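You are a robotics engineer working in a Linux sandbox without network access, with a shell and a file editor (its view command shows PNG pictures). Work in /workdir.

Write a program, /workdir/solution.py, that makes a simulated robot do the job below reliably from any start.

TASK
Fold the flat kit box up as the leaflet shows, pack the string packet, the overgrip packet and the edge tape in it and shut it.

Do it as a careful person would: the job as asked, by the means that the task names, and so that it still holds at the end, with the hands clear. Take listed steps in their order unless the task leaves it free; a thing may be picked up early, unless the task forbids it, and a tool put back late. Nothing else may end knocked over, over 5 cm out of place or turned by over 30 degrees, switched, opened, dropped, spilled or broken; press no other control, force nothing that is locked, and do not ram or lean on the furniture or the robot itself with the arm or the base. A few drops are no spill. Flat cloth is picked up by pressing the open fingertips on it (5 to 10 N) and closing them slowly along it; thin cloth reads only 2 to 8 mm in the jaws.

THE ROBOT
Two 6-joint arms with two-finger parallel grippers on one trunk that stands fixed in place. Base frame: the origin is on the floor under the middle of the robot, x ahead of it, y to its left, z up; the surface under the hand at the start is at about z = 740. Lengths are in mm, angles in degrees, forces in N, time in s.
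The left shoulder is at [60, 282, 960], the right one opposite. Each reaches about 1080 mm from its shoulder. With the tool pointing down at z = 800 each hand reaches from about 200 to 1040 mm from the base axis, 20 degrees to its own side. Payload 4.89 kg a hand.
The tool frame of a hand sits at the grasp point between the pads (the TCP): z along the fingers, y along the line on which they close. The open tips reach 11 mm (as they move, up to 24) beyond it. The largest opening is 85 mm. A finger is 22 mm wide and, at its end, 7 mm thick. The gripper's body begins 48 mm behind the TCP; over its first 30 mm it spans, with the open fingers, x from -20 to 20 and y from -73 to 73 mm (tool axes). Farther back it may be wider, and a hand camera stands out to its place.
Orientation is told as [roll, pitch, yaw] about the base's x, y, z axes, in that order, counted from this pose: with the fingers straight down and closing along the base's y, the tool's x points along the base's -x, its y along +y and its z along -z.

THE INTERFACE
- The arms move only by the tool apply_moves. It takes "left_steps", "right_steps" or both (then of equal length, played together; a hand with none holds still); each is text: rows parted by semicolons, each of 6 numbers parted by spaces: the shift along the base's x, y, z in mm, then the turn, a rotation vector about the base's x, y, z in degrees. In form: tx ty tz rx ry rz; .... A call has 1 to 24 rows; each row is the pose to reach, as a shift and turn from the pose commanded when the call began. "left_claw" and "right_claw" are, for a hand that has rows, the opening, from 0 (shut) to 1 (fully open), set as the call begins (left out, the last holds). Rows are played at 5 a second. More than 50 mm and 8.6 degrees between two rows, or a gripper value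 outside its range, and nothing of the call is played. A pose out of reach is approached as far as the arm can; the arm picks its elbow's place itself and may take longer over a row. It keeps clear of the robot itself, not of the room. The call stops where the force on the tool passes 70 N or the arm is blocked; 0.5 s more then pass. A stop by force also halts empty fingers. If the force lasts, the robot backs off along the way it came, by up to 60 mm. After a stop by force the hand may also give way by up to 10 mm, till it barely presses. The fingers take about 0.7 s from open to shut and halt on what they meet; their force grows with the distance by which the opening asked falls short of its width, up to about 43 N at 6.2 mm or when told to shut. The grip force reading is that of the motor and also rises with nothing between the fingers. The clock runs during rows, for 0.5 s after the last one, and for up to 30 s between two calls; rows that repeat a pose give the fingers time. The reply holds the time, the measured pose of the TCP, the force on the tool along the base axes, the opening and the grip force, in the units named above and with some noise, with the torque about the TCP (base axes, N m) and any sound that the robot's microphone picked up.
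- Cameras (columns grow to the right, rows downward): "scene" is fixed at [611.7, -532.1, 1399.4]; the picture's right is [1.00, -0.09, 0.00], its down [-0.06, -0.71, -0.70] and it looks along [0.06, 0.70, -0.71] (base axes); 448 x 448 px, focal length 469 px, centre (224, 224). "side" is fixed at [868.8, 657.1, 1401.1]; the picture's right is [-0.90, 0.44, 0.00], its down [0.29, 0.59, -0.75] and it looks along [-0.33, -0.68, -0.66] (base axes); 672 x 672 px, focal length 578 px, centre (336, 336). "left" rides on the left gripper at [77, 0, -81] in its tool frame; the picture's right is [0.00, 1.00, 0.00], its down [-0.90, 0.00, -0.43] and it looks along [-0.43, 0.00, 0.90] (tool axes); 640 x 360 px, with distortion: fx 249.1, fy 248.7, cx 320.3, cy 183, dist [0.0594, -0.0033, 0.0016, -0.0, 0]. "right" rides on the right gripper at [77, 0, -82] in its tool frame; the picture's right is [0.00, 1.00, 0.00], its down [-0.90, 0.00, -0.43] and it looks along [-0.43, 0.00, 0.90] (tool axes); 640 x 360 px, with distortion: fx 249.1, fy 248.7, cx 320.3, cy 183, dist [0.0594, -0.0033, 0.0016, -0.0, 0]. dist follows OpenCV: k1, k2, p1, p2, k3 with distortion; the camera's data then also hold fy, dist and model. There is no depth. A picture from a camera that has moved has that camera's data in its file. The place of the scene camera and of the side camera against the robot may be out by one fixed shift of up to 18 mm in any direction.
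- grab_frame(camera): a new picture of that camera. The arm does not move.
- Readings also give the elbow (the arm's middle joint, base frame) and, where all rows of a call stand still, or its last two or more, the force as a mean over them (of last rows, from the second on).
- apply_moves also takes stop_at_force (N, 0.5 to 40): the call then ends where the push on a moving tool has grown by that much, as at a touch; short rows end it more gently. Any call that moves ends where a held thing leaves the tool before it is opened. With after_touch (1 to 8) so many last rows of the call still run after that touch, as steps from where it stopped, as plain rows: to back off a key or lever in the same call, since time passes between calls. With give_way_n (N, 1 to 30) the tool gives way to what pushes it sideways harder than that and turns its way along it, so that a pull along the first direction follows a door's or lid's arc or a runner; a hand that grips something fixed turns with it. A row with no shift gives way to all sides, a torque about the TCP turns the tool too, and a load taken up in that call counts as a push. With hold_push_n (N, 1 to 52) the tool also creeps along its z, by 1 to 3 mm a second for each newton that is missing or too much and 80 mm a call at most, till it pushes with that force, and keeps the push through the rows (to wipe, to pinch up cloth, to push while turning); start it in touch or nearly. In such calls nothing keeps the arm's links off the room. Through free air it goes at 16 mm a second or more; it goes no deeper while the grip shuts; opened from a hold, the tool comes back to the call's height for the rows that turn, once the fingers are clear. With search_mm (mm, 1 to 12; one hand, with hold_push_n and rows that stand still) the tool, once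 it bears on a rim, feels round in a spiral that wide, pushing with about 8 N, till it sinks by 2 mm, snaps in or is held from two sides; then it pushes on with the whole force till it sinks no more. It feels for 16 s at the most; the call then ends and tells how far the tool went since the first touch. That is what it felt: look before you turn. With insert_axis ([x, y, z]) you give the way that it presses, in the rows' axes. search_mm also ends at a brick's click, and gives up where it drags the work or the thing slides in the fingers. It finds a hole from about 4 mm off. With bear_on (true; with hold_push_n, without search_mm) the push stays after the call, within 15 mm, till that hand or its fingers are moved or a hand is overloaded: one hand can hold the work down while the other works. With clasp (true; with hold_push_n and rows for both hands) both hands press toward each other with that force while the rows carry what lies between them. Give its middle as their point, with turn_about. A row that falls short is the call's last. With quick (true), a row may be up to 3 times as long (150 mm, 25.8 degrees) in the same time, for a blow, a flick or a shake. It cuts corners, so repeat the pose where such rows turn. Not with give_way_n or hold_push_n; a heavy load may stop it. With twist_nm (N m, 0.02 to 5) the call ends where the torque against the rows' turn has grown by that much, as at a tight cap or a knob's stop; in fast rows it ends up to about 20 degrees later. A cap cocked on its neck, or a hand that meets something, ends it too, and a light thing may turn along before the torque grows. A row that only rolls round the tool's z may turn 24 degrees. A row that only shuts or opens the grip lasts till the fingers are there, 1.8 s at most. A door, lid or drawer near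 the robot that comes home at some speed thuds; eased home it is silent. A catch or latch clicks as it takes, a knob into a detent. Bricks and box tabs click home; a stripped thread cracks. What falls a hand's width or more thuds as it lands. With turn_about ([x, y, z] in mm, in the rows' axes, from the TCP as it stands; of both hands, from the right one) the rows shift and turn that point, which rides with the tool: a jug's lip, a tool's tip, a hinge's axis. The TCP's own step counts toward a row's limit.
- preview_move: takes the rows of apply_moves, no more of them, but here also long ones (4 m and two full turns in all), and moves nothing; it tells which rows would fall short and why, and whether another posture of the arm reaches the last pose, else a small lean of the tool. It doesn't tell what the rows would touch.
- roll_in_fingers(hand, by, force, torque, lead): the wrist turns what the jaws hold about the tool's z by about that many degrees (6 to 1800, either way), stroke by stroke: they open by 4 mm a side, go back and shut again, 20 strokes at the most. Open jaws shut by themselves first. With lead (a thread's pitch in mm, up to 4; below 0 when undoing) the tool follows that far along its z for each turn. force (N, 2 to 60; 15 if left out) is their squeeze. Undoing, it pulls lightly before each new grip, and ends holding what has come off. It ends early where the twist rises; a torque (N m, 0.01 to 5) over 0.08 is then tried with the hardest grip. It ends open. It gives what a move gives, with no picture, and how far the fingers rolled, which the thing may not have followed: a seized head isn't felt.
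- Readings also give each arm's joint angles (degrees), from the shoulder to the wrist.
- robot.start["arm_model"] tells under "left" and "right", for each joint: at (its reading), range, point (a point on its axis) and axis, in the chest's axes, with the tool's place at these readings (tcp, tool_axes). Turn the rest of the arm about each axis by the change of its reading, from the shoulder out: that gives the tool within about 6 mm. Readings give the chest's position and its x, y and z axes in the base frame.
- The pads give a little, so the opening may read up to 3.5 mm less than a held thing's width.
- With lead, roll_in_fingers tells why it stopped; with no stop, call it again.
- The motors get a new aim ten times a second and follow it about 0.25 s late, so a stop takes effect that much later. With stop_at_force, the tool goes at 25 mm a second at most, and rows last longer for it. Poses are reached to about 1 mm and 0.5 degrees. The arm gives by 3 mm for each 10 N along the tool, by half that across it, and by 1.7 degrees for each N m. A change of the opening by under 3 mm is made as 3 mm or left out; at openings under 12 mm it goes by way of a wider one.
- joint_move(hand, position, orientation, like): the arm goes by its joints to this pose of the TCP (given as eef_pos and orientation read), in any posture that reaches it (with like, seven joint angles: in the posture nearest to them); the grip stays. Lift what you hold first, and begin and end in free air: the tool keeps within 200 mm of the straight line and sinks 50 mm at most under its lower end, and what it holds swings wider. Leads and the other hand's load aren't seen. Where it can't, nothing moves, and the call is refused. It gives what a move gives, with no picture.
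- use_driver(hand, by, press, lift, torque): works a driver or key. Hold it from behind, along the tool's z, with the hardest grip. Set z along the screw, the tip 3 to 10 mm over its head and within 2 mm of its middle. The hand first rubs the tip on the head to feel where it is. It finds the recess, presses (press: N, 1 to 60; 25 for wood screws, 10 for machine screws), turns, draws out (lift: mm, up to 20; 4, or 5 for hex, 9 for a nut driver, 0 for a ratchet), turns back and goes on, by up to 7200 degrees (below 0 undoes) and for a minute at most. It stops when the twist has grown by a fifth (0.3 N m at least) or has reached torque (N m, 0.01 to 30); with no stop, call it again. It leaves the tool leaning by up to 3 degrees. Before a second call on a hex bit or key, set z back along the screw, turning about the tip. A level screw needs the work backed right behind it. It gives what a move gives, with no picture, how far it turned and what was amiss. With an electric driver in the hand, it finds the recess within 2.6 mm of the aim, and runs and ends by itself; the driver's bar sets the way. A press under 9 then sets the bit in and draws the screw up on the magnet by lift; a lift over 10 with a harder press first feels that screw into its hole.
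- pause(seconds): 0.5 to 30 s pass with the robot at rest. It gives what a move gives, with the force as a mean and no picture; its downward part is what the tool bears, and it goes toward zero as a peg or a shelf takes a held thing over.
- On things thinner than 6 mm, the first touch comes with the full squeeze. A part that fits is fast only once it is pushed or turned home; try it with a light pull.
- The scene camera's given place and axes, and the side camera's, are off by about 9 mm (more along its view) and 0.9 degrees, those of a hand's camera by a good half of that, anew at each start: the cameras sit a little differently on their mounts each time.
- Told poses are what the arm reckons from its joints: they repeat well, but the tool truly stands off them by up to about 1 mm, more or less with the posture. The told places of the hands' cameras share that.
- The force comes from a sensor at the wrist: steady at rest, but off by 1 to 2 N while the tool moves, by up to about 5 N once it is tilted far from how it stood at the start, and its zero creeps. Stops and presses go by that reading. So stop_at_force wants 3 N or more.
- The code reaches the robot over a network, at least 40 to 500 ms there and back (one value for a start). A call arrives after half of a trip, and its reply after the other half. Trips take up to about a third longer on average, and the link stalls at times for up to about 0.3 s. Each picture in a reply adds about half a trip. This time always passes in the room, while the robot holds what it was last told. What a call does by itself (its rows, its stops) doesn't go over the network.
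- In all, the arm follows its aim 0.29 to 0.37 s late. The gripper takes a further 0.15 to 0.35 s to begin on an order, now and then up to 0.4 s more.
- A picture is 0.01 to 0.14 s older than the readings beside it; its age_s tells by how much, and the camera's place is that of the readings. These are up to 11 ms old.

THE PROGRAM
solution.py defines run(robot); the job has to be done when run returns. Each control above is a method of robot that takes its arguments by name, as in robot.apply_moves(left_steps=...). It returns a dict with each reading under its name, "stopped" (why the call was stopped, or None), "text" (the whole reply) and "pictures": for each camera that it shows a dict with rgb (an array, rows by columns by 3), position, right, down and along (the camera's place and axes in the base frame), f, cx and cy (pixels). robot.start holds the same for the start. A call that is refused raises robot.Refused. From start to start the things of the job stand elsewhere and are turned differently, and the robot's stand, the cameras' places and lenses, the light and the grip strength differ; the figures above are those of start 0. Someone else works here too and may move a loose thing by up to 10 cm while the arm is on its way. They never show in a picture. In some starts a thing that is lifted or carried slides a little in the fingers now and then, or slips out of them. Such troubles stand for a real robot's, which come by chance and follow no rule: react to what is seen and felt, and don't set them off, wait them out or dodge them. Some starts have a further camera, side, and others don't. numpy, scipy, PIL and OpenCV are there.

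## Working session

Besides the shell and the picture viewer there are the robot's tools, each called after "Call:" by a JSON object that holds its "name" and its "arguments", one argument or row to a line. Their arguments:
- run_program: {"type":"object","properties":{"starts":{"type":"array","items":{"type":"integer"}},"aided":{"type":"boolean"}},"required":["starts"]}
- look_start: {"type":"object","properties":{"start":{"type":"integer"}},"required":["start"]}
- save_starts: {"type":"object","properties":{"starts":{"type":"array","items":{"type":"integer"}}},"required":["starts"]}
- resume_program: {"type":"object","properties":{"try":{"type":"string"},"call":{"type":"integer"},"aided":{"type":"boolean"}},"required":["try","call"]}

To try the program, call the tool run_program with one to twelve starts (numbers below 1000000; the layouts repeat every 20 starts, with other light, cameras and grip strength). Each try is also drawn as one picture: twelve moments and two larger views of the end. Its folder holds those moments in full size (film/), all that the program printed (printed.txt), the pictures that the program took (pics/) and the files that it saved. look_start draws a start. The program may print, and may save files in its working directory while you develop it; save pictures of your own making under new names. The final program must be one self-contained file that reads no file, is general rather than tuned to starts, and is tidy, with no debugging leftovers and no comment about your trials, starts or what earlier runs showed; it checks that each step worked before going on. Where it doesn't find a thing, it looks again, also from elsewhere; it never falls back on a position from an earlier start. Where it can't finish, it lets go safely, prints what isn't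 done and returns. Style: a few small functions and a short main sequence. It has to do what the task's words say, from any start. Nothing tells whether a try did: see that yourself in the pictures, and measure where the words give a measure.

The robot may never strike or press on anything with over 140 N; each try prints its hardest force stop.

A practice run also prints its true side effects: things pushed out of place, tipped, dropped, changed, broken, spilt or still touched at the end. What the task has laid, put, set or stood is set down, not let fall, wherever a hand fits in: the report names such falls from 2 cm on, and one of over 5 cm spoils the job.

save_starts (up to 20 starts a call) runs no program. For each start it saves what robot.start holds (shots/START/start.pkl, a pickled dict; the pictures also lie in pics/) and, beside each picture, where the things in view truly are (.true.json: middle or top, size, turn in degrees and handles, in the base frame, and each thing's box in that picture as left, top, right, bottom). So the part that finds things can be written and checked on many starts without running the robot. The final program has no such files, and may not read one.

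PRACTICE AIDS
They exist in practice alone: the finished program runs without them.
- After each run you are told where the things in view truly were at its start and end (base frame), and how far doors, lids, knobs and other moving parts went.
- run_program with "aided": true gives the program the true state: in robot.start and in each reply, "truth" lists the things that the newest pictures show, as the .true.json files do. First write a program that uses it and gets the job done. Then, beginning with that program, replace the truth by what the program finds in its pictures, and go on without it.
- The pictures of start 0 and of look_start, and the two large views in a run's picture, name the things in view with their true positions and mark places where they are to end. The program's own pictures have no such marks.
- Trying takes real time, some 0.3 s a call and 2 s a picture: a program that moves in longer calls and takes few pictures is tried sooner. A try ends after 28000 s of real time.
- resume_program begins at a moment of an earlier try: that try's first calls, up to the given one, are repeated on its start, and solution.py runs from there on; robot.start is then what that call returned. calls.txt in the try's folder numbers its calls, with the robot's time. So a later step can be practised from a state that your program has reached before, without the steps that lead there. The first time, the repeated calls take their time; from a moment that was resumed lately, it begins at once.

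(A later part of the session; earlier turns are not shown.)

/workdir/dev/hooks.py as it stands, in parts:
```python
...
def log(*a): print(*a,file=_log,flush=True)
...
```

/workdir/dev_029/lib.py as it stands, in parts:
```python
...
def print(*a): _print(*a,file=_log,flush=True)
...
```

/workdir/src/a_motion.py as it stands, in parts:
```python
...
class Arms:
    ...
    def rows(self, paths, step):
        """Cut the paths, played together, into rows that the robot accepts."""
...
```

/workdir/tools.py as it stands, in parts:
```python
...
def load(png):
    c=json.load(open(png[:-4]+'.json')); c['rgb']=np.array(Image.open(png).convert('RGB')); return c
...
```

Call:
{"name": "run_program", "arguments": {
  "starts": [13,10,6],
  "aided": true
}}

```text
start 13: the program ran to its end; ended at 419 s after 229 calls; force stops 0; side effects: kit box lid is still touched; picture: runs/030_start13/film.png
truly, at the start (base frame, mm): flat kit box middle [635.0, 53.0, 741.0], turned -90.0 degrees; string packet middle [612.0, 304.0, 748.0], turned -60.0 degrees; flat kit box inside top [636.0, 53.0, 743.0], turned -90.0 degrees; overgrip packet middle [596.0, -231.0, 749.0], turned -91.0 degrees; edge tape middle [757.0, -199.0, 749.0], turned -88.0 degrees; flat kit box left side middle [635.0, 172.0, 741.0], turned to 0.0 degrees (shut 90.0, open 0.0); flat kit box left front ear middle [542.0, 172.0, 741.0], turned to -0.0 degrees (shut 90.0, open 0.0); flat kit box left back ear middle [725.0, 171.0, 741.0], turned to 0.0 degrees (shut 90.0, open 0.0); flat kit box left lid wing middle [814.0, 161.0, 741.0], turned to 0.0 degrees (shut 90.0, open 0.0); flat kit box front wall middle [544.0, 54.0, 741.0], turned to -0.0 degrees (shut 90.0, open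 0.0); flat kit box wall top middle [519.0, 54.0, 741.0], turned to -0.0 degrees (shut 90.0, open 0.0); flat kit box back wall middle [725.0, 53.0, 741.0], turned to -0.0 degrees (shut 90.0, open 0.0); flat kit box inner wall middle [495.0, 54.0, 741.0], turned to 0.0 degrees (shut 90.0, open 0.0); flat kit box right side middle [635.0, -65.0, 741.0], turned to 0.0 degrees (shut 90.0, open 0.0); flat kit box lid middle [811.0, 53.0, 741.0], turned to 0.0 degrees (shut 90.0, open 0.0); flat kit box right back ear middle [725.0, -65.0, 741.0], turned to 0.0 degrees (shut 90.0, open 0.0)
truly, at the end (base frame, mm): flat kit box middle [648.0, 50.0, 742.0], turned -90.0 degrees; flat kit box inside top [650.0, 50.0, 743.0], turned -90.0 degrees; overgrip packet middle [596.0, -231.0, 749.0], turned -91.0 degrees; edge tape middle [757.0, -199.0, 749.0], turned -88.0 degrees; flat kit box lid middle [825.0, 51.0, 741.0], turned to 0.3 degrees (shut 90.0, open 0.0); flat kit box left lid wing middle [827.0, 142.0, 757.0], turned to 93.4 degrees (shut 90.0, open 0.0); flat kit box back wall middle [739.0, 50.0, 741.0], turned to -0.3 degrees (shut 90.0, open 0.0); flat kit box left back ear middle [715.0, 128.0, 768.0], turned to 87.5 degrees (shut 90.0, open 0.0); flat kit box lid flap middle [906.0, 51.0, 742.0], turned to 0.3 degrees (shut 90.0, open 0.0); flat kit box right lid wing middle [828.0, -40.0, 757.0], turned to 93.5 degrees (shut 90.0, open 0.0); flat kit box right back ear middle [716.0, -27.0, 768.0], turned to 86.2 degrees (shut 90.0, open 0.0); flat kit box left side middle [648.0, 152.0, 763.0], turned to 76.4 degrees (shut 90.0, open 0.0); box leaflet middle [1050.0, 62.0, 873.0], turned -81.0 degrees; flat kit box right side middle [649.0, -51.0, 763.0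], turned to 76.7 degrees (shut 90.0, open 0.0); flat kit box left front ear middle [575.0, 126.0, 768.0], turned to 73.4 degrees (shut 90.0, open 0.0); flat kit box front wall middle [560.0, 50.0, 752.0], turned to 29.0 degrees (shut 90.0, open 0.0)
truly, parts that move: flat kit box left side turns from 90 (shut) to 0 (open) degrees: 0 at the start, 0 to 144.2 on the way, 76.4 at the end; flat kit box left front ear turns from 90 (shut) to 0 (open) degrees: -0 at the start, -21.2 to 168.6 on the way, 73.4 at the end; flat kit box left back ear turns from 90 (shut) to 0 (open) degrees: 0 at the start, -21.2 to 169 on the way, 87.5 at the end; flat kit box left lid wing turns from 90 (shut) to 0 (open) degrees: 0 at the start, 0 to 172 on the way, 93.4 at the end; flat kit box front wall turns from 90 (shut) to 0 (open) degrees: -0 at the start, -0.2 to 90.6 on the way, 29 at the end; flat kit box wall top turns from 90 (shut) to 0 (open) degrees: -0 at the start, -0 to 69 on the way, 30 at the end; flat kit box back wall turns from 90 (shut) to 0 (open) degrees: -0 at the start, -1.4 to 0.8 on the way, -0.3 at the end; flat kit box inner wall turns from 90 (shut) to 0 (open) degrees: 0 at the start, 0 to 132.2 on the way, 58.4 at the end

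start 10: the program ran to its end; ended at 555 s after 295 calls; force stops 0; side effects: none; picture: runs/030_start10/film.png
truly, at the start (base frame, mm): flat kit box middle [470.0, -58.0, 741.0], turned -116.0 degrees; string packet middle [453.0, 223.0, 748.0], turned -118.0 degrees; flat kit box inside top [472.0, -58.0, 743.0], turned -116.0 degrees; overgrip packet middle [489.0, -340.0, 749.0], turned -69.0 degrees; edge tape middle [587.0, -335.0, 749.0], turned -75.0 degrees; flat kit box left back ear middle [603.0, 9.0, 741.0], turned to 0.0 degrees (shut 90.0, open 0.0); flat kit box left side middle [522.0, 49.0, 741.0], turned to 0.0 degrees (shut 90.0, open 0.0); flat kit box left lid wing middle [678.0, -38.0, 741.0], turned to 0.0 degrees (shut 90.0, open 0.0); flat kit box left front ear middle [438.0, 89.0, 741.0], turned to -0.0 degrees (shut 90.0, open 0.0); box leaflet middle [903.0, -54.0, 873.0], turned -104.0 degrees; flat kit box right lid wing middle [584.0, -233.0, 741.0], turned to 0.0 degrees (shut 90.0, open 0.0); flat kit box back wall middle [552.0, -97.0, 741.0], turned to -0.0 degrees (shut 90.0, open 0.0); red towel middle [638.0, -798.0, 763.0], its own corners [[724.0, -781.0, 743.0], [682.0, -852.0, 743.0], [697.0, -874.0, 753.0], [517.0, -695.0, 751.0]], 23% lying open; flat kit box lid middle [629.0, -134.0, 741.0], turned to 0.0 degrees (shut 90.0, open 0.0); flat kit box right back ear middle [500.0, -203.0, 741.0], turned to 0.0 degrees (shut 90.0, open 0.0); flat kit box front wall middle [388.0, -18.0, 741.0], turned to -0.0 degrees (shut 90.0, open 0.0)
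truly, at the end (base frame, mm): flat kit box middle [433.0, -42.0, 741.0], turned -116.0 degrees; string packet middle [453.0, 223.0, 748.0], turned -118.0 degrees; flat kit box inside top [435.0, -42.0, 743.0], turned -116.0 degrees; overgrip packet middle [489.0, -340.0, 749.0], turned -69.0 degrees; edge tape middle [587.0, -335.0, 749.0], turned -75.0 degrees; flat kit box left lid wing middle [477.0, 38.0, 771.0], turned to 93.9 degrees (shut 90.0, open 0.0); flat kit box right lid wing middle [397.0, -125.0, 771.0], turned to 93.9 degrees (shut 90.0, open 0.0); flat kit box left back ear middle [524.0, -6.0, 763.0], turned to 89.3 degrees (shut 90.0, open 0.0); flat kit box right back ear middle [461.0, -136.0, 763.0], turned to 89.3 degrees (shut 90.0, open 0.0); flat kit box left side middle [476.0, 45.0, 763.0], turned to 89.2 degrees (shut 90.0, open 0.0); flat kit box right side middle [391.0, -129.0, 763.0], turned to 89.2 degrees (shut 90.0, open 0.0); flat kit box lid middle [440.0, -45.0, 787.0], turned to 90.8 degrees (shut 90.0, open 0.0); flat kit box back wall middle [496.0, -73.0, 763.0], turned to 86.9 degrees (shut 90.0, open 0.0); flat kit box left front ear middle [405.0, 50.0, 763.0], turned to 89.5 degrees (shut 90.0, open 0.0); flat kit box right front ear middle [344.0, -75.0, 763.0], turned to 89.5 degrees (shut 90.0, open 0.0); flat kit box wall top middle [374.0, -13.0, 785.0], turned to 79.5 degrees (shut 90.0, open 0.0)
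truly, parts that move: flat kit box left back ear turns from 90 (shut) to 0 (open) degrees: 0 at the start, -22.5 to 167.5 on the way, 89.3 at the end; flat kit box left side turns from 90 (shut) to 0 (open) degrees: 0 at the start, 0 to 144.7 on the way, 89.2 at the end; flat kit box left lid wing turns from 90 (shut) to 0 (open) degrees: 0 at the start, 0 to 172 on the way, 93.9 at the end; flat kit box left front ear turns from 90 (shut) to 0 (open) degrees: -0 at the start, -22.5 to 168.8 on the way, 89.5 at the end; flat kit box right lid wing turns from 90 (shut) to 0 (open) degrees: 0 at the start, 0 to 172 on the way, 93.9 at the end; flat kit box back wall turns from 90 (shut) to 0 (open) degrees: -0 at the start, -0.3 to 86.9 on the way, 86.9 at the end; flat kit box lid turns from 90 (shut) to 0 (open) degrees: 0 at the start, -0.1 to 91.2 on the way, 90.8 at the end; flat kit box right back ear turns from 90 (shut) to 0 (open) degrees: 0 at the start, -26.1 to 168 on the way, 89.3 at the end

start 6: the program ran to its end; ended at 252 s after 128 calls; force stops 0; side effects: kit box is still touched; kit box inner is still touched; kit box back is still touched; picture: runs/030_start6/film.png
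truly, at the start (base frame, mm): flat kit box middle [579.0, -44.0, 741.0], turned -56.0 degrees; string packet middle [603.0, 250.0, 748.0], turned -91.0 degrees; flat kit box inside top [580.0, -43.0, 743.0], turned -56.0 degrees; overgrip packet middle [587.0, -313.0, 749.0], turned -103.0 degrees; edge tape middle [724.0, -345.0, 749.0], turned -86.0 degrees; flat kit box left lid wing middle [667.0, 146.0, 741.0], turned to 0.0 degrees (shut 90.0, open 0.0); flat kit box left back ear middle [588.0, 105.0, 741.0], turned to 0.0 degrees (shut 90.0, open 0.0); flat kit box lid flap middle [792.0, 100.0, 741.0], turned to 0.0 degrees (shut 90.0, open 0.0); flat kit box lid middle [725.0, 55.0, 741.0], turned to 0.0 degrees (shut 90.0, open 0.0); flat kit box back wall middle [654.0, 7.0, 741.0], turned to -0.0 degrees (shut 90.0, open 0.0); flat kit box left side middle [513.0, 54.0, 741.0], turned to 0.0 degrees (shut 90.0, open 0.0); flat kit box right lid wing middle [788.0, -33.0, 741.0], turned to 0.0 degrees (shut 90.0, open 0.0); flat kit box right front ear middle [568.0, -193.0, 741.0], turned to -0.0 degrees (shut 90.0, open 0.0); flat kit box right back ear middle [720.0, -91.0, 741.0], turned to 0.0 degrees (shut 90.0, open 0.0); flat kit box left front ear middle [436.0, 2.0, 741.0], turned to -0.0 degrees (shut 90.0, open 0.0); flat kit box right side middle [645.0, -142.0, 741.0], turned to 0.0 degrees (shut 90.0, open 0.0)
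truly, at the end (base frame, mm): flat kit box middle [581.0, -41.0, 741.0], turned -56.0 degrees; string packet middle [603.0, 250.0, 748.0], turned -91.0 degrees; flat kit box inside top [582.0, -40.0, 743.0], turned -56.0 degrees; overgrip packet middle [587.0, -313.0, 749.0], turned -103.0 degrees; edge tape middle [724.0, -345.0, 749.0], turned -86.0 degrees; flat kit box inner wall middle [464.0, -119.0, 744.0], turned to 1.1 degrees (shut 90.0, open 0.0); flat kit box wall top middle [484.0, -105.0, 743.0], turned to 1.2 degrees (shut 90.0, open 0.0); flat kit box front wall middle [505.0, -91.0, 742.0], turned to 1.4 degrees (shut 90.0, open 0.0); flat kit box back wall middle [656.0, 9.0, 741.0], turned to 0.2 degrees (shut 90.0, open 0.0); flat kit box right back ear middle [679.0, -69.0, 768.0], turned to 88.4 degrees (shut 90.0, open 0.0); flat kit box left back ear middle [593.0, 60.0, 767.0], turned to 87.9 degrees (shut 90.0, open 0.0); flat kit box right side middle [637.0, -125.0, 763.0], turned to 77.4 degrees (shut 90.0, open 0.0); flat kit box right front ear middle [566.0, -140.0, 768.0], turned to 87.5 degrees (shut 90.0, open 0.0); flat kit box left front ear middle [484.0, -16.0, 768.0], turned to 88.3 degrees (shut 90.0, open 0.0); flat kit box left side middle [525.0, 43.0, 763.0], turned to 78.0 degrees (shut 90.0, open 0.0); flat kit box lid middle [727.0, 57.0, 742.0], turned to -0.0 degrees (shut 90.0, open 0.0)
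truly, parts that move: flat kit box left lid wing turns from 90 (shut) to 0 (open) degrees: 0 at the start, 0 to 0 on the way, -0 at the end; flat kit box left back ear turns from 90 (shut) to 0 (open) degrees: 0 at the start, -26.6 to 168.5 on the way, 87.9 at the end; flat kit box lid flap turns from 90 (shut) to 0 (open) degrees: 0 at the start, 0 to 0 on the way, 0 at the end; flat kit box lid turns from 90 (shut) to 0 (open) degrees: 0 at the start, -0.1 to 0 on the way, -0 at the end; flat kit box back wall turns from 90 (shut) to 0 (open) degrees: -0 at the start, -0 to 0.2 on the way, 0.2 at the end; flat kit box left side turns from 90 (shut) to 0 (open) degrees: 0 at the start, 0 to 146.1 on the way, 78 at the end; flat kit box right lid wing turns from 90 (shut) to 0 (open) degrees: 0 at the start, 0 to 0 on the way, -0 at the end; flat kit box right front ear turns from 90 (shut) to 0 (open) degrees: -0 at the start, -21.4 to 167.7 on the way, 87.5 at the end
```

```bash
cd /workdir; for d in $(ls -d runs/* | tail -3); do echo $d; grep -h "=====\|SURVEY\|FAILED\|NOTE\|HEARD" $(find $d -name log.txt) | cut -c1-220; tail -5 $d/printed.txt; done
```

```text
runs/030_start10
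SURVEY [470.         -58.         -25.65307579] LS=0 RS=0 LFE=-0 RFE=-0 LBE=0 RBE=0 FW=-0 WT=-0 BW=-0 LID=0 LW=0 RW=0
===== fold_side left
SURVEY [470.         -58.         -26.04012148] LS=77 RS=0 LFE=-7 RFE=0 LBE=-7 RBE=0 FW=0 WT=-0 IW=-0 BW=0 LID=-0 LW=-0 RW=-0
===== fold_side right
SURVEY [471.         -58.         -26.04012148] LS=77 RS=77 LFE=-7 RFE=-9 LBE=-7 RBE=-9 FW=0 WT=-0 IW=-0 BW=0 LID=-0 LW=-0 RW=-0
===== fold_ears left
SURVEY [471.         -58.         -26.04012148] LS=77 RS=77 LFE=88 RFE=-9 LBE=87 RBE=-9 FW=0 WT=-0 IW=-0 BW=0 LID=-0 LW=-0 RW=-0
===== fold_ears right
SURVEY [471.         -58.         -26.04012148] LS=77 RS=78 LFE=88 RFE=88 LBE=87 RBE=88 FW=0 WT=-0 IW=-0 BW=0 LID=-0 LW=0 RW=-0
===== fold_front right
   HEARD : click, click
SURVEY [472.         -59.         -26.03566354] LS=89 RS=89 LFE=90 RFE=90 LBE=87 RBE=88 FW=89 WT=79 IW=100 BW=0 LID=0 LW=0 RW=-0
===== draw_nearer right
SURVEY [432.         -40.         -26.03566354] LS=89 RS=89 LFE=90 RFE=90 LBE=87 RBE=88 FW=90 WT=76 IW=102 BW=-0 LID=0 LW=0 RW=0
===== fold_wing left
SURVEY [432.         -40.         -26.03566354] LS=89 RS=89 LFE=90 RFE=90 LBE=87 RBE=88 FW=90 WT=76 IW=102 BW=-0 LID=0 LW=94 RW=1 FL=0
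===== fold_wing right
SURVEY [432.         -40.         -26.03566354] LS=88 RS=89 LFE=90 RFE=90 LBE=87 RBE=88 FW=90 WT=76 IW=102 BW=-0 LID=0 LW=94 RW=94 FL=0
===== fold_flap right
SURVEY [433.         -41.         -26.03566354] LS=88 RS=88 LFE=90 RFE=90 LBE=87 RBE=88 FW=90 WT=76 IW=102 BW=-0 LID=0 LW=94 RW=94 FL=72
===== raise_back right
SURVEY [433.         -41.         -26.03566354] LS=89 RS=89 LFE=90 RFE=90 LBE=87 RBE=88 FW=89 WT=80 IW=99 BW=34 LID=0 LW=94 RW=94 FL=70
===== shut_lid right
SURVEY [433.         -41.         -26.03566354] LS=89 RS=89 LFE=90 RFE=90 LBE=87 RBE=88 FW=89 WT=80 IW=99 BW=34 LID=0 LW=94 RW=94 FL=70
SURVEY [433.         -42.         -26.03566354] LS=89 RS=89 LFE=90 RFE=90 LBE=89 RBE=89 FW=89 WT=80 IW=99 BW=87 LID=91 LW=94 RW=94 FL=88
runs/030_start13
SURVEY [635.  53.   0.] LS=0 RS=0 LFE=-0 RFE=-0 LBE=0 RBE=0 FW=-0 WT=-0 IW=0 BW=-0 LID=0 LW=0 RW=0
===== fold_side left
SURVEY [635.  53.   0.] LS=76 RS=0 LFE=-7 RFE=0 LBE=-7 RBE=0 FW=0 WT=-0 IW=-0 BW=0 LID=0 LW=-0 RW=-0
===== fold_side right
SURVEY [636.  54.   0.] LS=76 RS=76 LFE=-7 RFE=-8 LBE=-7 RBE=-8 FW=0 WT=-0 IW=-0 BW=-0 LID=0 LW=-0 RW=-0
===== fold_ears left
SURVEY [636.  54.   0.] LS=76 RS=76 LFE=88 RFE=-8 LBE=88 RBE=-8 FW=0 WT=-0 IW=-0 BW=0 LID=-0 LW=-0 RW=-0
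===== fold_ears right
SURVEY [636.  53.   0.] LS=76 RS=77 LFE=88 RFE=87 LBE=88 RBE=87 FW=0 WT=-0 IW=-0 BW=0 LID=-0 LW=-0 RW=-0
===== fold_front right
SURVEY [650.  49.   0.] LS=78 RS=78 LFE=85 RFE=85 LBE=88 RBE=86 FW=52 WT=37 IW=73 BW=-0 LID=1 LW=-0 RW=0
===== draw_nearer right
SURVEY [647.  49.   0.] LS=76 RS=77 LFE=73 RFE=75 LBE=88 RBE=86 FW=29 WT=30 IW=58 BW=-0 LID=1 LW=0 RW=0
===== fold_wing left
SURVEY [648.  50.   0.] LS=76 RS=77 LFE=73 RFE=75 LBE=88 RBE=86 FW=29 WT=30 IW=58 BW=-0 LID=0 LW=93 RW=1 FL=0
===== fold_wing right
SURVEY [6.48000000e+02 5.00000000e+01 4.29704023e-01] LS=76 RS=77 LFE=73 RFE=75 LBE=88 RBE=86 FW=29 WT=30 IW=58 BW=-0 LID=0 LW=93 RW=94 FL=0
===== fold_flap right
FAILED the right hand fell short of its place
runs/030_start6
SURVEY [579.         -44.          34.00561931] LS=0 RS=0 LFE=-0 RFE=-0 LBE=0 RBE=0 FW=-0 WT=-0 IW=0 BW=-0 LID=0 LW=0 RW=0 FL=0
===== fold_side left
SURVEY [579.         -44.          34.00561931] LS=78 RS=0 LFE=-10 RFE=0 LBE=-10 RBE=0 FW=0 WT=-0 IW=-0 BW=0 LID=-0 LW=-0 RW=-0 FL=0
===== fold_side right
SURVEY [578.         -43.          34.00561931] LS=78 RS=77 LFE=-10 RFE=-7 LBE=-10 RBE=-7 FW=0 WT=-0 IW=-0 BW=0 LID=-0 LW=0 RW=-0 FL=0
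===== fold_ears left
SURVEY [578.         -43.          34.00561931] LS=78 RS=77 LFE=88 RFE=-7 LBE=88 RBE=-7 FW=0 WT=-0 IW=-0 BW=0 LID=-0 LW=-0 RW=-0 FL=0
===== fold_ears right
SURVEY [578.         -43.          34.00561931] LS=78 RS=78 LFE=88 RFE=88 LBE=88 RBE=88 FW=0 WT=-0 IW=-0 BW=0 LID=-0 LW=-0 RW=-0 FL=0
===== fold_front left
FAILED the pad slid off the panel's edge
```

```bash
cd /workdir
cat > sec <<'E'
#!/bin/bash
# sec RUNDIR pattern : print log sections
awk -v p="$2" '/^=====/{on=($0~p)} on' $(find /workdir/runs/$1* -name log.txt | head -1) | sed 's/<[a-z_]*//' | cut -c1-${3:-170}
E
chmod +x sec; for s in 6 13 10; do echo "#### $s"; ./sec 030_start$s fold_front; done
```

```text
#### 6
===== fold_front left
hold t227 r(47.4 -9.9 68.0) F(0.5 0.2 -0.1) w32 | 
hold t229 r(48.6 -9.8 10.8) F(0.5 0.5 0.5) w32 | 
touch_down t230 r(48.9 -9.6 5.7) F(0.1 0.4 1.4) w32 | 
hold t232 r(49.3 -10.0 4.8) F(-4.4 4.3 34.5) w34 | 
hold t234 r(49.1 -10.0 4.7) F(-4.5 2.4 36.1) w35 | 
raise_front t236 l(-160.5 60.8 123.0) F(0.9 0.6 0.2) w85 | 
raise_front t238 l(-136.7 0.2 74.5) F(0.4 0.2 0.0) w55 | 
meet_edge t240 l(-136.4 0.5 8.5) F(0.8 0.2 -0.1) w55 | 
meet_edge t242 l(-135.7 -0.4 3.7) F(0.9 0.1 3.9) w55 | 
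meet_edge t244 l(-130.5 -0.7 4.0) F(-6.1 -0.2 3.6) w57 | box(578.0 -42.0 34.0)
meet_edge t245 l(-129.7 -0.7 3.6) F(-9.8 0.5 3.2) w58 | 
meet_edge t246 l(-129.3 -0.8 3.7) F(-9.3 0.2 3.5) w58 | 
meet_edge t248 l(-128.5 -0.6 3.6) F(-10.8 0.4 3.7) w58 | 
prise t250 l(-127.4 -0.7 6.3) F(-9.1 0.6 0.1) w57 | box(580.0 -41.0 33.6)
prise t251 l(-127.3 -0.7 6.3) F(-8.7 0.5 0.4) w57 | 
prise t252 l(-127.2 -0.6 6.3) F(-8.6 0.7 0.4) w57 | 
FAILED the pad slid off the panel's edge
#### 13
===== fold_front right
hold t210 l(47.8 9.4 67.4) F(0.6 0.4 -0.6) w32 | 
hold t211 l(48.3 10.2 11.1) F(0.6 0.5 -0.5) w32 | 
touch_down t213 l(48.6 10.1 5.7) F(0.3 0.5 0.6) w32 | 
hold t215 l(49.7 10.2 4.5) F(-4.3 2.7 35.6) w35 | 
hold t216 l(49.5 10.3 4.6) F(-3.0 1.2 35.2) w34 | 
raise_front t219 r(-159.8 -60.1 123.4) F(-0.2 0.0 -0.1) w85 | 
raise_front t221 r(-136.0 -0.1 74.0) F(-0.3 -0.2 -0.1) w55 | 
meet_edge t223 r(-135.9 -0.5 8.3) F(0.0 -0.3 -0.1) w55 | 
meet_edge t224 r(-136.2 0.3 3.8) F(0.6 -0.7 2.5) w55 | 
meet_edge t226 r(-136.0 0.4 3.7) F(-0.2 -2.0 5.0) w55 | 
meet_edge t227 r(-131.1 0.8 3.4) F(-6.6 0.4 4.3) w56 | 
meet_edge t229 r(-130.0 0.7 3.3) F(-10.6 -0.1 5.8) w57 | 
meet_edge t230 r(-129.5 0.9 3.3) F(-12.7 -0.7 6.3) w58 | box(637.0 53.0 0.0)
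prise t232 r(-128.0 0.3 8.7) F(-11.0 0.0 0.7) w57 | FW=2 WT=3 IW=3
prise t234 r(-125.8 0.4 15.2) F(-10.9 -0.6 1.6) w57 | FW=4 WT=6 IW=6 box(639.0 53.0 0.0)
prise t236 r(-93.9 0.7 32.5) F(-6.0 -0.3 11.8) w57 | FW=-0 WT=20 IW=61
prise t239 r(-107.4 0.3 51.8) F(0.3 -0.2 -0.2) w55 | WT=7 IW=28
raise_front t240 r(-174.7 -10.3 74.8) F(0.9 -1.0 -0.1) w55 | 
raise_front t242 r(-173.1 -10.5 35.3) F(0.2 -0.5 0.0) w0 | 
raise_front t248 r(-63.8 -10.3 61.6) F(-1.6 -0.3 0.2) w0 | FW=82 WT=14 IW=37
raise_front t251 r(-137.0 -10.0 74.9) F(0.4 -0.5 -0.3) w0 | FW=40 WT=9 IW=29
roll_front t252 r(-146.3 -52.2 56.6) F(0.4 -0.5 -0.4) w48 | 
roll_front t258 r(-63.2 -51.8 47.2) F(0.2 -1.7 4.4) w49 | FW=81 WT=23 IW=64
roll_front t259 r(-61.6 -51.8 43.8) F(1.8 -2.5 11.0) w45 | LFE=90 RFE=89 WT=20 IW=77
roll_front t261 r(-59.5 -51.8 36.0) F(3.0 -0.3 9.1) w39 | LS=83 RS=83 LFE=88 IW=96
roll_front t262 r(-57.7 -51.8 30.4) F(8.9 -0.4 8.0) w33 | LS=86 RS=86 FW=85 WT=18 IW=110
roll_front t264 r(-59.8 -51.7 23.4) F(8.2 1.7 0.6) w27 | LS=88 RS=88 LFE=90 FW=90 IW=130
roll_front t265 r(-59.5 -51.8 22.3) F(10.3 -0.1 2.9) w21 | WT=23 IW=132
roll_front t266 r(-60.0 -51.4 21.5) F(12.1 2.0 4.6) w16 | WT=31
roll_front t268 r(-60.5 -51.4 19.4) F(6.5 0.0 10.9) w13 | WT=41 IW=127
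lift t271 l(49.2 10.3 24.8) F(0.3 0.0 -0.9) w32 | WT=44 IW=125 box(637.0 54.0 0.0)
lift t271 l(49.2 10.3 24.8) F(0.3 0.0 -0.9) w32 | 
lift t272 l(49.3 10.0 89.8) F(0.5 0.4 -1.1) w32 | 
seat_tabs t276 l(-62.0 62.4 85.1) F(0.7 0.0 -1.0) w0 | 
seat_tabs t278 l(-62.6 61.5 54.1) F(0.5 0.4 -0.1) w0 | 
seat_tabs t280 l(-62.1 61.4 49.3) F(-3.5 1.6 18.5) w0 | WT=46
seat_tabs t283 l(-59.5 61.4 47.3) F(-1.4 1.2 29.4) w0 | WT=69 IW=107
seat_tabs t283 l(-59.5 61.4 47.3) F(-1.4 1.2 29.4) w0 | 
seat_tabs t284 l(-59.3 61.3 47.2) F(-2.9 1.6 36.8) w0 | RFE=90
seat_tabs t285 l(-59.3 61.4 47.1) F(-2.5 0.5 43.2) w0 | 
seat_tabs t287 l(-59.1 61.4 47.0) F(-6.2 2.5 48.5) w0 | 
lift t288 l(-60.8 61.6 48.2) F(2.2 -0.9 5.0) w0 | 
lift t289 l(-61.9 62.3 116.1) F(0.4 -0.1 -1.1) w0 | WT=64 IW=109
fold_front t292 r(-63.4 -51.4 17.9) F(-0.1 0.1 0.7) w26 | FW=88 WT=52 IW=100 box(632.0 54.0 -0.4)
fold_front t294 r(-64.0 -51.5 88.0) F(-0.2 -0.1 0.0) w26 | WT=50 IW=97 box(626.0 50.0 0.4)
survey t298 l(48.8 110.6 188.4) F(0.4 0.0 -0.8) w85 r(49.5 -109.6 190.0) F(-0.2 -0.2 0.3) w85 | LS=78 RS=78 LFE=85 RFE=85 FW=52 WT=37 IW=73 box(650.0 49.0 0.0)
SURVEY [650.  49.   0.] LS=78 RS=78 LFE=85 RFE=85 LBE=88 RBE=86 FW=52 WT=37 IW=73 BW=-0 LID=1 LW=-0 RW=0
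#### 10
===== fold_front right
hold t213 l(48.4 10.0 67.7) F(-0.3 0.8 0.6) w32 | 
hold t214 l(48.4 10.1 11.0) F(0.0 0.4 0.7) w32 | 
touch_down t216 l(48.3 10.1 6.2) F(-0.0 0.1 1.5) w32 | 
hold t218 l(49.3 10.2 5.4) F(-6.3 -0.4 35.1) w35 | 
hold t219 l(49.1 10.2 5.3) F(-3.8 1.4 34.6) w34 | 
raise_front t222 r(-160.0 -59.9 123.3) F(-0.1 0.6 0.2) w85 | 
raise_front t224 r(-136.1 -0.1 74.3) F(-0.9 -0.5 -0.1) w55 | 
meet_edge t226 r(-135.8 0.3 8.7) F(-0.2 0.1 0.6) w55 | 
meet_edge t227 r(-136.1 -0.1 3.7) F(-0.2 -0.7 4.9) w56 | 
meet_edge t229 r(-131.0 -0.0 3.2) F(-9.2 0.6 5.2) w58 | 
meet_edge t231 r(-130.4 -0.1 3.3) F(-10.6 0.6 3.5) w58 | 
meet_edge t233 r(-129.4 -0.2 3.5) F(-10.3 0.8 3.3) w58 | box(472.0 -58.0 -25.7)
meet_edge t234 r(-128.7 -0.4 3.4) F(-12.0 1.6 3.1) w58 | 
prise t236 r(-127.7 -0.5 9.7) F(-10.4 -0.4 0.7) w58 | FW=2 WT=3 IW=3
prise t238 r(-125.2 -0.5 16.0) F(-11.8 0.6 1.7) w58 | WT=7 IW=7 box(474.0 -59.0 -25.7)
prise t240 r(-92.6 -0.6 32.1) F(-5.8 -1.3 12.3) w58 | FW=-0 WT=17 IW=65
prise t242 r(-94.7 -0.6 43.3) F(0.5 1.0 0.1) w56 | WT=7 IW=30
raise_front t244 r(-175.1 -9.3 74.2) F(-0.2 0.2 -0.2) w56 | 
raise_front t246 r(-173.6 -9.9 35.1) F(-0.4 0.3 0.6) w0 | 
raise_front t253 r(-64.2 -9.6 61.7) F(-2.6 0.1 0.6) w0 | FW=82 WT=13 IW=40
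raise_front t255 r(-137.3 -9.5 74.3) F(-0.2 -0.1 0.4) w0 | FW=39 WT=8 IW=31
roll_front t257 r(-146.2 -51.5 56.6) F(-0.4 -0.1 0.3) w48 | 
roll_front t262 r(-63.6 -51.6 46.4) F(-0.9 1.0 4.8) w49 | FW=81 WT=21 IW=67
roll_front t264 r(-62.9 -51.7 42.0) F(0.8 -1.3 11.3) w46 | WT=20 IW=79
roll_front t266 r(-60.5 -51.7 35.6) F(4.5 -1.4 9.8) w40 | LS=83 RS=82 WT=17 IW=97
roll_front t268 r(-59.0 -51.6 27.5) F(7.6 -0.6 5.0) w32 | LS=86 RS=86 RFE=89 FW=87 IW=116
roll_front t269 r(-60.5 -51.4 23.1) F(5.7 0.8 3.9) w27 | LFE=90 FW=90 IW=130
roll_front t270 r(-60.8 -51.3 21.9) F(9.5 0.9 4.4) w22 | LS=88 RS=88 WT=25
roll_front t272 r(-61.8 -51.0 20.4) F(9.8 0.8 4.7) w16 | WT=37 IW=128
roll_front t275 r(-61.8 -50.8 16.3) F(6.7 3.2 6.5) w12 | WT=47 IW=124
lift t278 l(49.0 10.2 25.2) F(-0.3 -0.1 -0.1) w32 | WT=49 box(471.0 -58.0 -26.0)
lift t278 l(49.0 10.2 25.2) F(-0.3 -0.1 -0.1) w32 | 
lift t279 l(48.8 10.3 89.9) F(-0.3 0.2 0.0) w32 | 
seat_tabs t283 l(-63.6 62.1 84.4) F(0.3 -0.1 0.0) w0 | 
seat_tabs t286 l(-63.3 61.9 54.5) F(0.1 0.3 0.8) w0 | 
seat_tabs t288 l(-62.8 62.0 49.4) F(-2.9 0.3 17.4) w0 | WT=52 IW=122
seat_tabs t291 l(-61.3 61.9 47.6) F(-2.4 -1.4 32.0) w0 | WT=70 IW=110
seat_tabs t291 l(-61.3 61.9 47.6) F(-2.4 -1.4 32.0) w0 | 
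seat_tabs t293 l(-61.1 62.0 47.4) F(-3.7 -1.1 37.4) w0 | 
   HEARD : click, click
seat_tabs t294 l(-60.8 62.0 46.3) F(-3.7 -1.1 42.9) w0 | WT=80 IW=100
lift t296 l(-63.0 62.8 48.6) F(0.2 0.1 0.1) w0 | 
lift t297 l(-63.5 62.5 118.6) F(-0.7 0.0 -0.1) w0 | 
fold_front t300 r(-64.8 -51.3 16.1) F(0.3 0.4 0.2) w26 | WT=79
fold_front t301 r(-64.8 -51.6 86.0) F(0.2 0.8 -0.1) w26 | 
survey t305 l(49.7 109.2 190.1) F(0.0 0.4 0.1) w85 r(50.1 -110.3 189.8) F(0.5 0.9 -0.3) w85 | 
SURVEY [472.         -59.         -26.03566354] LS=89 RS=89 LFE=90 RFE=90 LBE=87 RBE=88 FW=89 WT=79 IW=100 BW=0 LID=0 LW=0 RW=-0
```

```bash
cd /workdir
python3 - <<'E'
import pickle,json
st=pickle.load(open('shots/0/start.pkl','rb'))
m=st['arm_model']
for k,v in m.items():
    if k in('left','right'):
        for kk,vv in v.items(): print(k,kk,vv if not isinstance(vv,list) or not isinstance(vv[0],dict) else '\n   '+'\n   '.join(map(str,vv)))
    else: print(k,v)
print(st.keys())
E
ls runs/030_start6; tail -4 runs/030_start6/calls.txt; ./crop 030_start6 'pics/*side.png' 0 0 672 672 600 2
```

```text
left at [-0.01, 11.4, 0.0, 97.83, 109.18, 89.98, -0.02]
left range [[-170.0, 170.0], [-95.0, 112.0], [0.0, 0.0], [2.0, 164.0], [-66.0, 273.0], [-170.0, 170.0], [-175.0, 175.0]]
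left point [[60.0, 420.0, 0.0], [60.0, 282.0, 0.0], [60.0, 282.0, 0.0], [144.0, 413.0, 416.6], [514.2, 413.0, 287.5], [514.2, 286.0, 287.5], [614.1, 286.0, 187.4]]
left axis [[0.0, 0.0, -1.0], [-0.0001, 1.0, 0.0], [0.0, 0.0, 0.0], [-0.0001, 1.0, 0.0], [0.0001, -1.0, 0.0], [1.0, 0.0001, -0.001], [0.001, 0.0003, 1.0]]
left slides [False, False, False, False, False, False, False]
left tcp [613.9, 286.0, 45.3]
left tool_axes [[-1.0, 0.0002, 0.001], [0.0002, 1.0, -0.0003], [-0.001, -0.0003, -1.0]]
right at [13.56, 5.17, 0.0, 97.38, 102.53, 90.01, 13.56]
right range [[-170.0, 170.0], [-95.0, 112.0], [0.0, 0.0], [2.0, 164.0], [-66.0, 273.0], [-170.0, 170.0], [-175.0, 175.0]]
right point [[60.0, -420.0, 0.0], [27.6, -285.8, 0.0], [27.6, -285.8, 0.0], [95.6, -404.2, 423.3], [467.6, -314.5, 338.1], [437.8, -191.0, 338.1], [535.0, -167.6, 238.0]]
right axis [[0.0, 0.0, 1.0], [-0.2345, 0.9721, 0.0], [0.0, 0.0, 0.0], [-0.2345, 0.9721, 0.0], [0.2345, -0.9721, 0.0], [-0.9721, -0.2345, 0.0004], [-0.0003, -0.0003, -1.0]]
right slides [False, False, False, False, False, False, False]
right tcp [534.9, -167.6, 96.0]
right tool_axes [[-1.0, -0.0001, 0.0003], [-0.0001, 1.0, -0.0003], [-0.0003, -0.0003, -1.0]]
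dict_keys(['stopped', 'text', 'time_s', 'left_eef_pos', 'left_orientation', 'left_ft_force', 'left_ft_torque', 'left_width', 'left_finger_force', 'left_joint angles', 'left_elbow', 'right_eef_pos', 'right_orientation', 'right_ft_force', 'right_ft_torque', 'right_width', 'right_finger_force', 'right_joint angles', 'right_elbow', 'chest position', 'chest axes', 'pictures', 'arm_model'])
calls.txt
film
film.png
log.txt
pics
printed.txt
rows.pkl
solution.py
views.pkl
125 249.7 s apply_moves
126 251.0 s apply_moves
127 251.9 s apply_moves
128 252.1 s grab_frame
['000_side.png', '159_side.png']
```

View /workdir/pics/t.png

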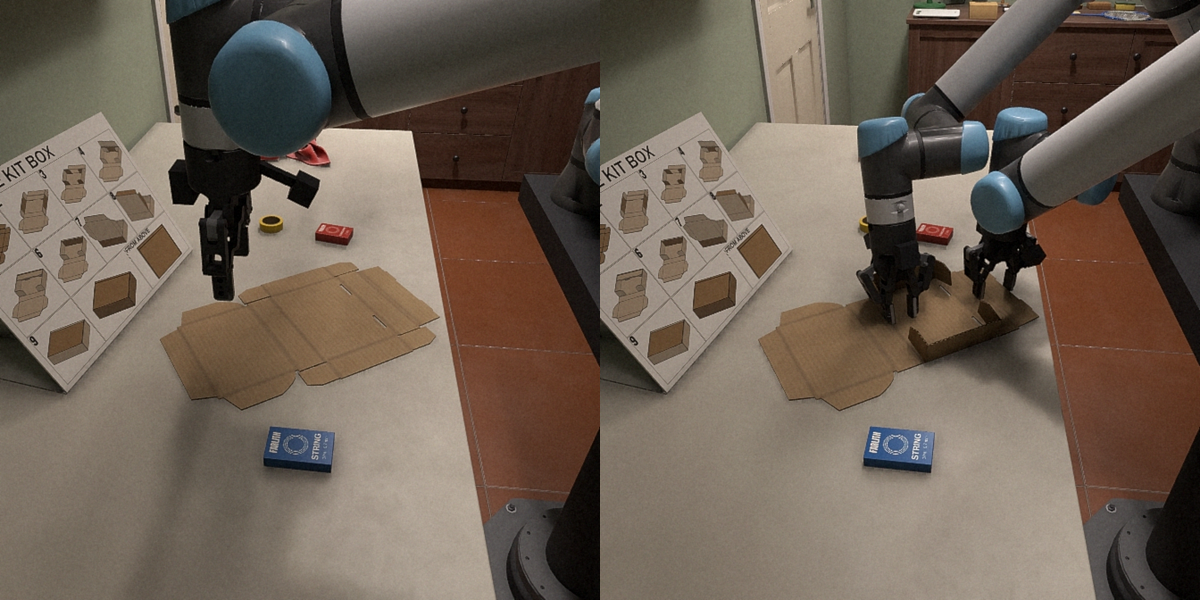

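```bash
cd /workdir; ls; cat src/a_motion.py
```

```text
crop
dev
dev_029
hand.py
lg
mk
mk2
pics
runs
sec
shots
solution.py
src
start0
tools.py
"""Fold the flat kit box, pack the two packets and the edge tape in it and shut it.

Places on the box are given in its own frame, in mm: u runs from the front wall to the
lid, v to the left, z up from the table, and the origin is the middle of the floor.
"""
from collections import namedtuple

import cv2
import numpy as np
from scipy.ndimage import map_coordinates
from scipy.optimize import least_squares
from scipy.spatial.transform import Rotation

TABLE = 740.0
X, Y, Z = np.eye(3)
DOWN = np.diag([-1.0, 1.0, -1.0])
HANDS = ("left", "right")
SIGN = {"left": 1, "right": -1}
OTHER = {"left": "right", "right": "left"}
BEAR = dict(bear_on=True, insert_axis=[0, 0, -1])


class Failed(Exception):
    """A step did not go as it should."""


# ---------------------------------------------------------------- geometry

def vec(*values):
    return np.array(values, float)


def turn(axis, degrees):
    return Rotation.from_rotvec(axis * degrees, degrees=True).as_matrix()


def lean(towards, degrees, spin=0):
    """Hand attitude: spun about the vertical, then its body tipped towards a direction."""
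    return turn(np.cross(Z, towards), degrees) @ turn(Z, spin)


def ray(level, degrees):
    """The level direction raised by an angle."""
    return np.cos(np.radians(degrees)) * level + np.sin(np.radians(degrees)) * Z


def tip_reach(jaws):
    """How far the fingertips stand beyond the TCP at this opening."""
    return np.interp(jaws, [20, 35, 50, 65, 75, 85], [24, 22.9, 20.7, 17.5, 14.6, 10.9])


def offset(start, end):
    """Shift and rotation vector (degrees) from one pose to another."""
    return end[0] - start[0], Rotation.from_matrix(end[1] @ start[1].T).as_rotvec(degrees=True)


class Frame:
    """A place and heading on the table."""

    def __init__(self, x, y, yaw):
        self.place = vec(x, y, yaw)

    @property
    def origin(self):
        return vec(*self.place[:2], TABLE)

    @property
    def axes(self):
        return turn(Z, self.place[2])

    def local(self, point):
        return self.axes.T @ (point - self.origin)

    def pose(self, point, attitude=np.eye(3), jaws=0, pad=None, inset=0):
        """TCP pose that brings the fingertips' middle to a point.

        With `pad`, a direction, it is the lower edge of the pad on that side instead;
        with `inset` it is the spot that far up from the tips.
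        """
        tool = self.axes @ attitude @ DOWN
        tcp = self.origin + self.axes @ point - (tip_reach(jaws) - inset) * tool[:, 2]
        if pad is not None:
            tcp -= np.sign(tool[:, 1] @ self.axes @ pad) * jaws / 2 * tool[:, 1]
        return tcp, tool


# ---------------------------------------------------------------- arms

class Arms:
    """Moves the hands through absolute poses and keeps the newest readings."""

    def __init__(self, robot):
        self.robot = robot
        self.reading = robot.start
        self.clicks = 0
        self.aim = {}
        self.sync(*HANDS)

    def pose(self, hand):
        angles = self.reading[hand + "_orientation"]
        tool = Rotation.from_euler("xyz", angles, degrees=True).as_matrix() @ DOWN
        return np.array(self.reading[hand + "_eef_pos"], float), tool

    def force(self, hand):
        return np.array(self.reading[hand + "_ft_force"], float)

    def jaws(self, hand):
        return self.reading[hand + "_width"]

    def sync(self, *hands):
        """Count further moves from where the hands really are."""
        for hand in hands:
            self.aim[hand] = self.pose(hand)

    def rows(self, paths, step):
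        """Cut the paths, played together, into rows that the robot accepts."""
        rows = {hand: [self.aim[hand]] for hand in paths}
        for goals in zip(*paths.values()):
            legs = {hand: offset(rows[hand][-1], goal) for hand, goal in zip(paths, goals)}
            count = max(max(np.linalg.norm(shift) / step, np.linalg.norm(twist) / 8)
                        for shift, twist in legs.values())
            count = max(1, int(np.ceil(count - 1e-6)))
            for hand, (shift, twist) in legs.items():
                point, tool = rows[hand][-1]
                rows[hand] += [(point + shift * t, turn(twist, t) @ tool)
                               for t in np.arange(1, count + 1) / count]
        return {hand: poses[1:] for hand, poses in rows.items()}

    def move(self, paths, step=40, rest=1, jaws=None, carrying=False, **options):
        """Play a path for each hand given. True if a touch that was asked for ended it."""
        rows = self.rows({hand: path + path[-1:] * rest for hand, path in paths.items()}, step)
        if jaws is not None:
            options.update({hand + "_claw": float(np.clip(jaws / 85, 0, 1)) for hand in paths})
        for first in range(0, len(rows[next(iter(rows))]), 24):
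            part = {hand: poses[first:first + 24] for hand, poses in rows.items()}
            steps = {hand + "_steps": ";".join(
                " ".join("%.2f" % value for value in np.concatenate(offset(self.aim[hand], pose)))
                for pose in poses) for hand, poses in part.items()}
            self.reading = self.robot.apply_moves(**steps, **options)
            self.clicks += self.reading["text"].partition("heard")[2].count("click")
            stopped = self.reading["stopped"]
            if not stopped:
                self.aim.update({hand: poses[-1] for hand, poses in part.items()})
                continue
            self.sync(*HANDS)
            if "left the tool" in stopped:
                if carrying:
                    raise Failed("it slipped out of the fingers")
                return self.move({hand: path[-1:] for hand, path in paths.items()}, step, rest, **options)
            if "stop_at_force" not in options:
                raise Failed(stopped)
            return True
        return False

    def go(self, hand, *poses, **options):
        return self.move({hand: list(poses)}, **options)

    def shift(self, hand, by, **options):
        point, tool = self.aim[hand]
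        return self.go(hand, (point + by, tool), **options)

    def travel(self, poses, jaws=None):
        """Bring the hands to poses in free air and make sure that they got there."""
        self.move({hand: [pose] for hand, pose in poses.items()}, jaws=jaws, rest=2)
        self.sync(*poses)
        for hand, pose in poses.items():
            if np.linalg.norm(self.aim[hand][0] - pose[0]) > 8:
                raise Failed("the %s hand fell short of its place" % hand)

    def touch_down(self, hand, depth, **options):
        """Lower the hand gently till it touches; False if it felt nothing."""
        return self.shift(hand, -depth * Z, step=2, rest=0, stop_at_force=3, **options)

    def lift(self, hand, height=75):
        """Ease the hand off what it bears on and take it straight up."""
        self.shift(hand, 20 * Z, step=7)
        self.sync(hand)
        self.shift(hand, (height - 20) * Z, rest=0)
```

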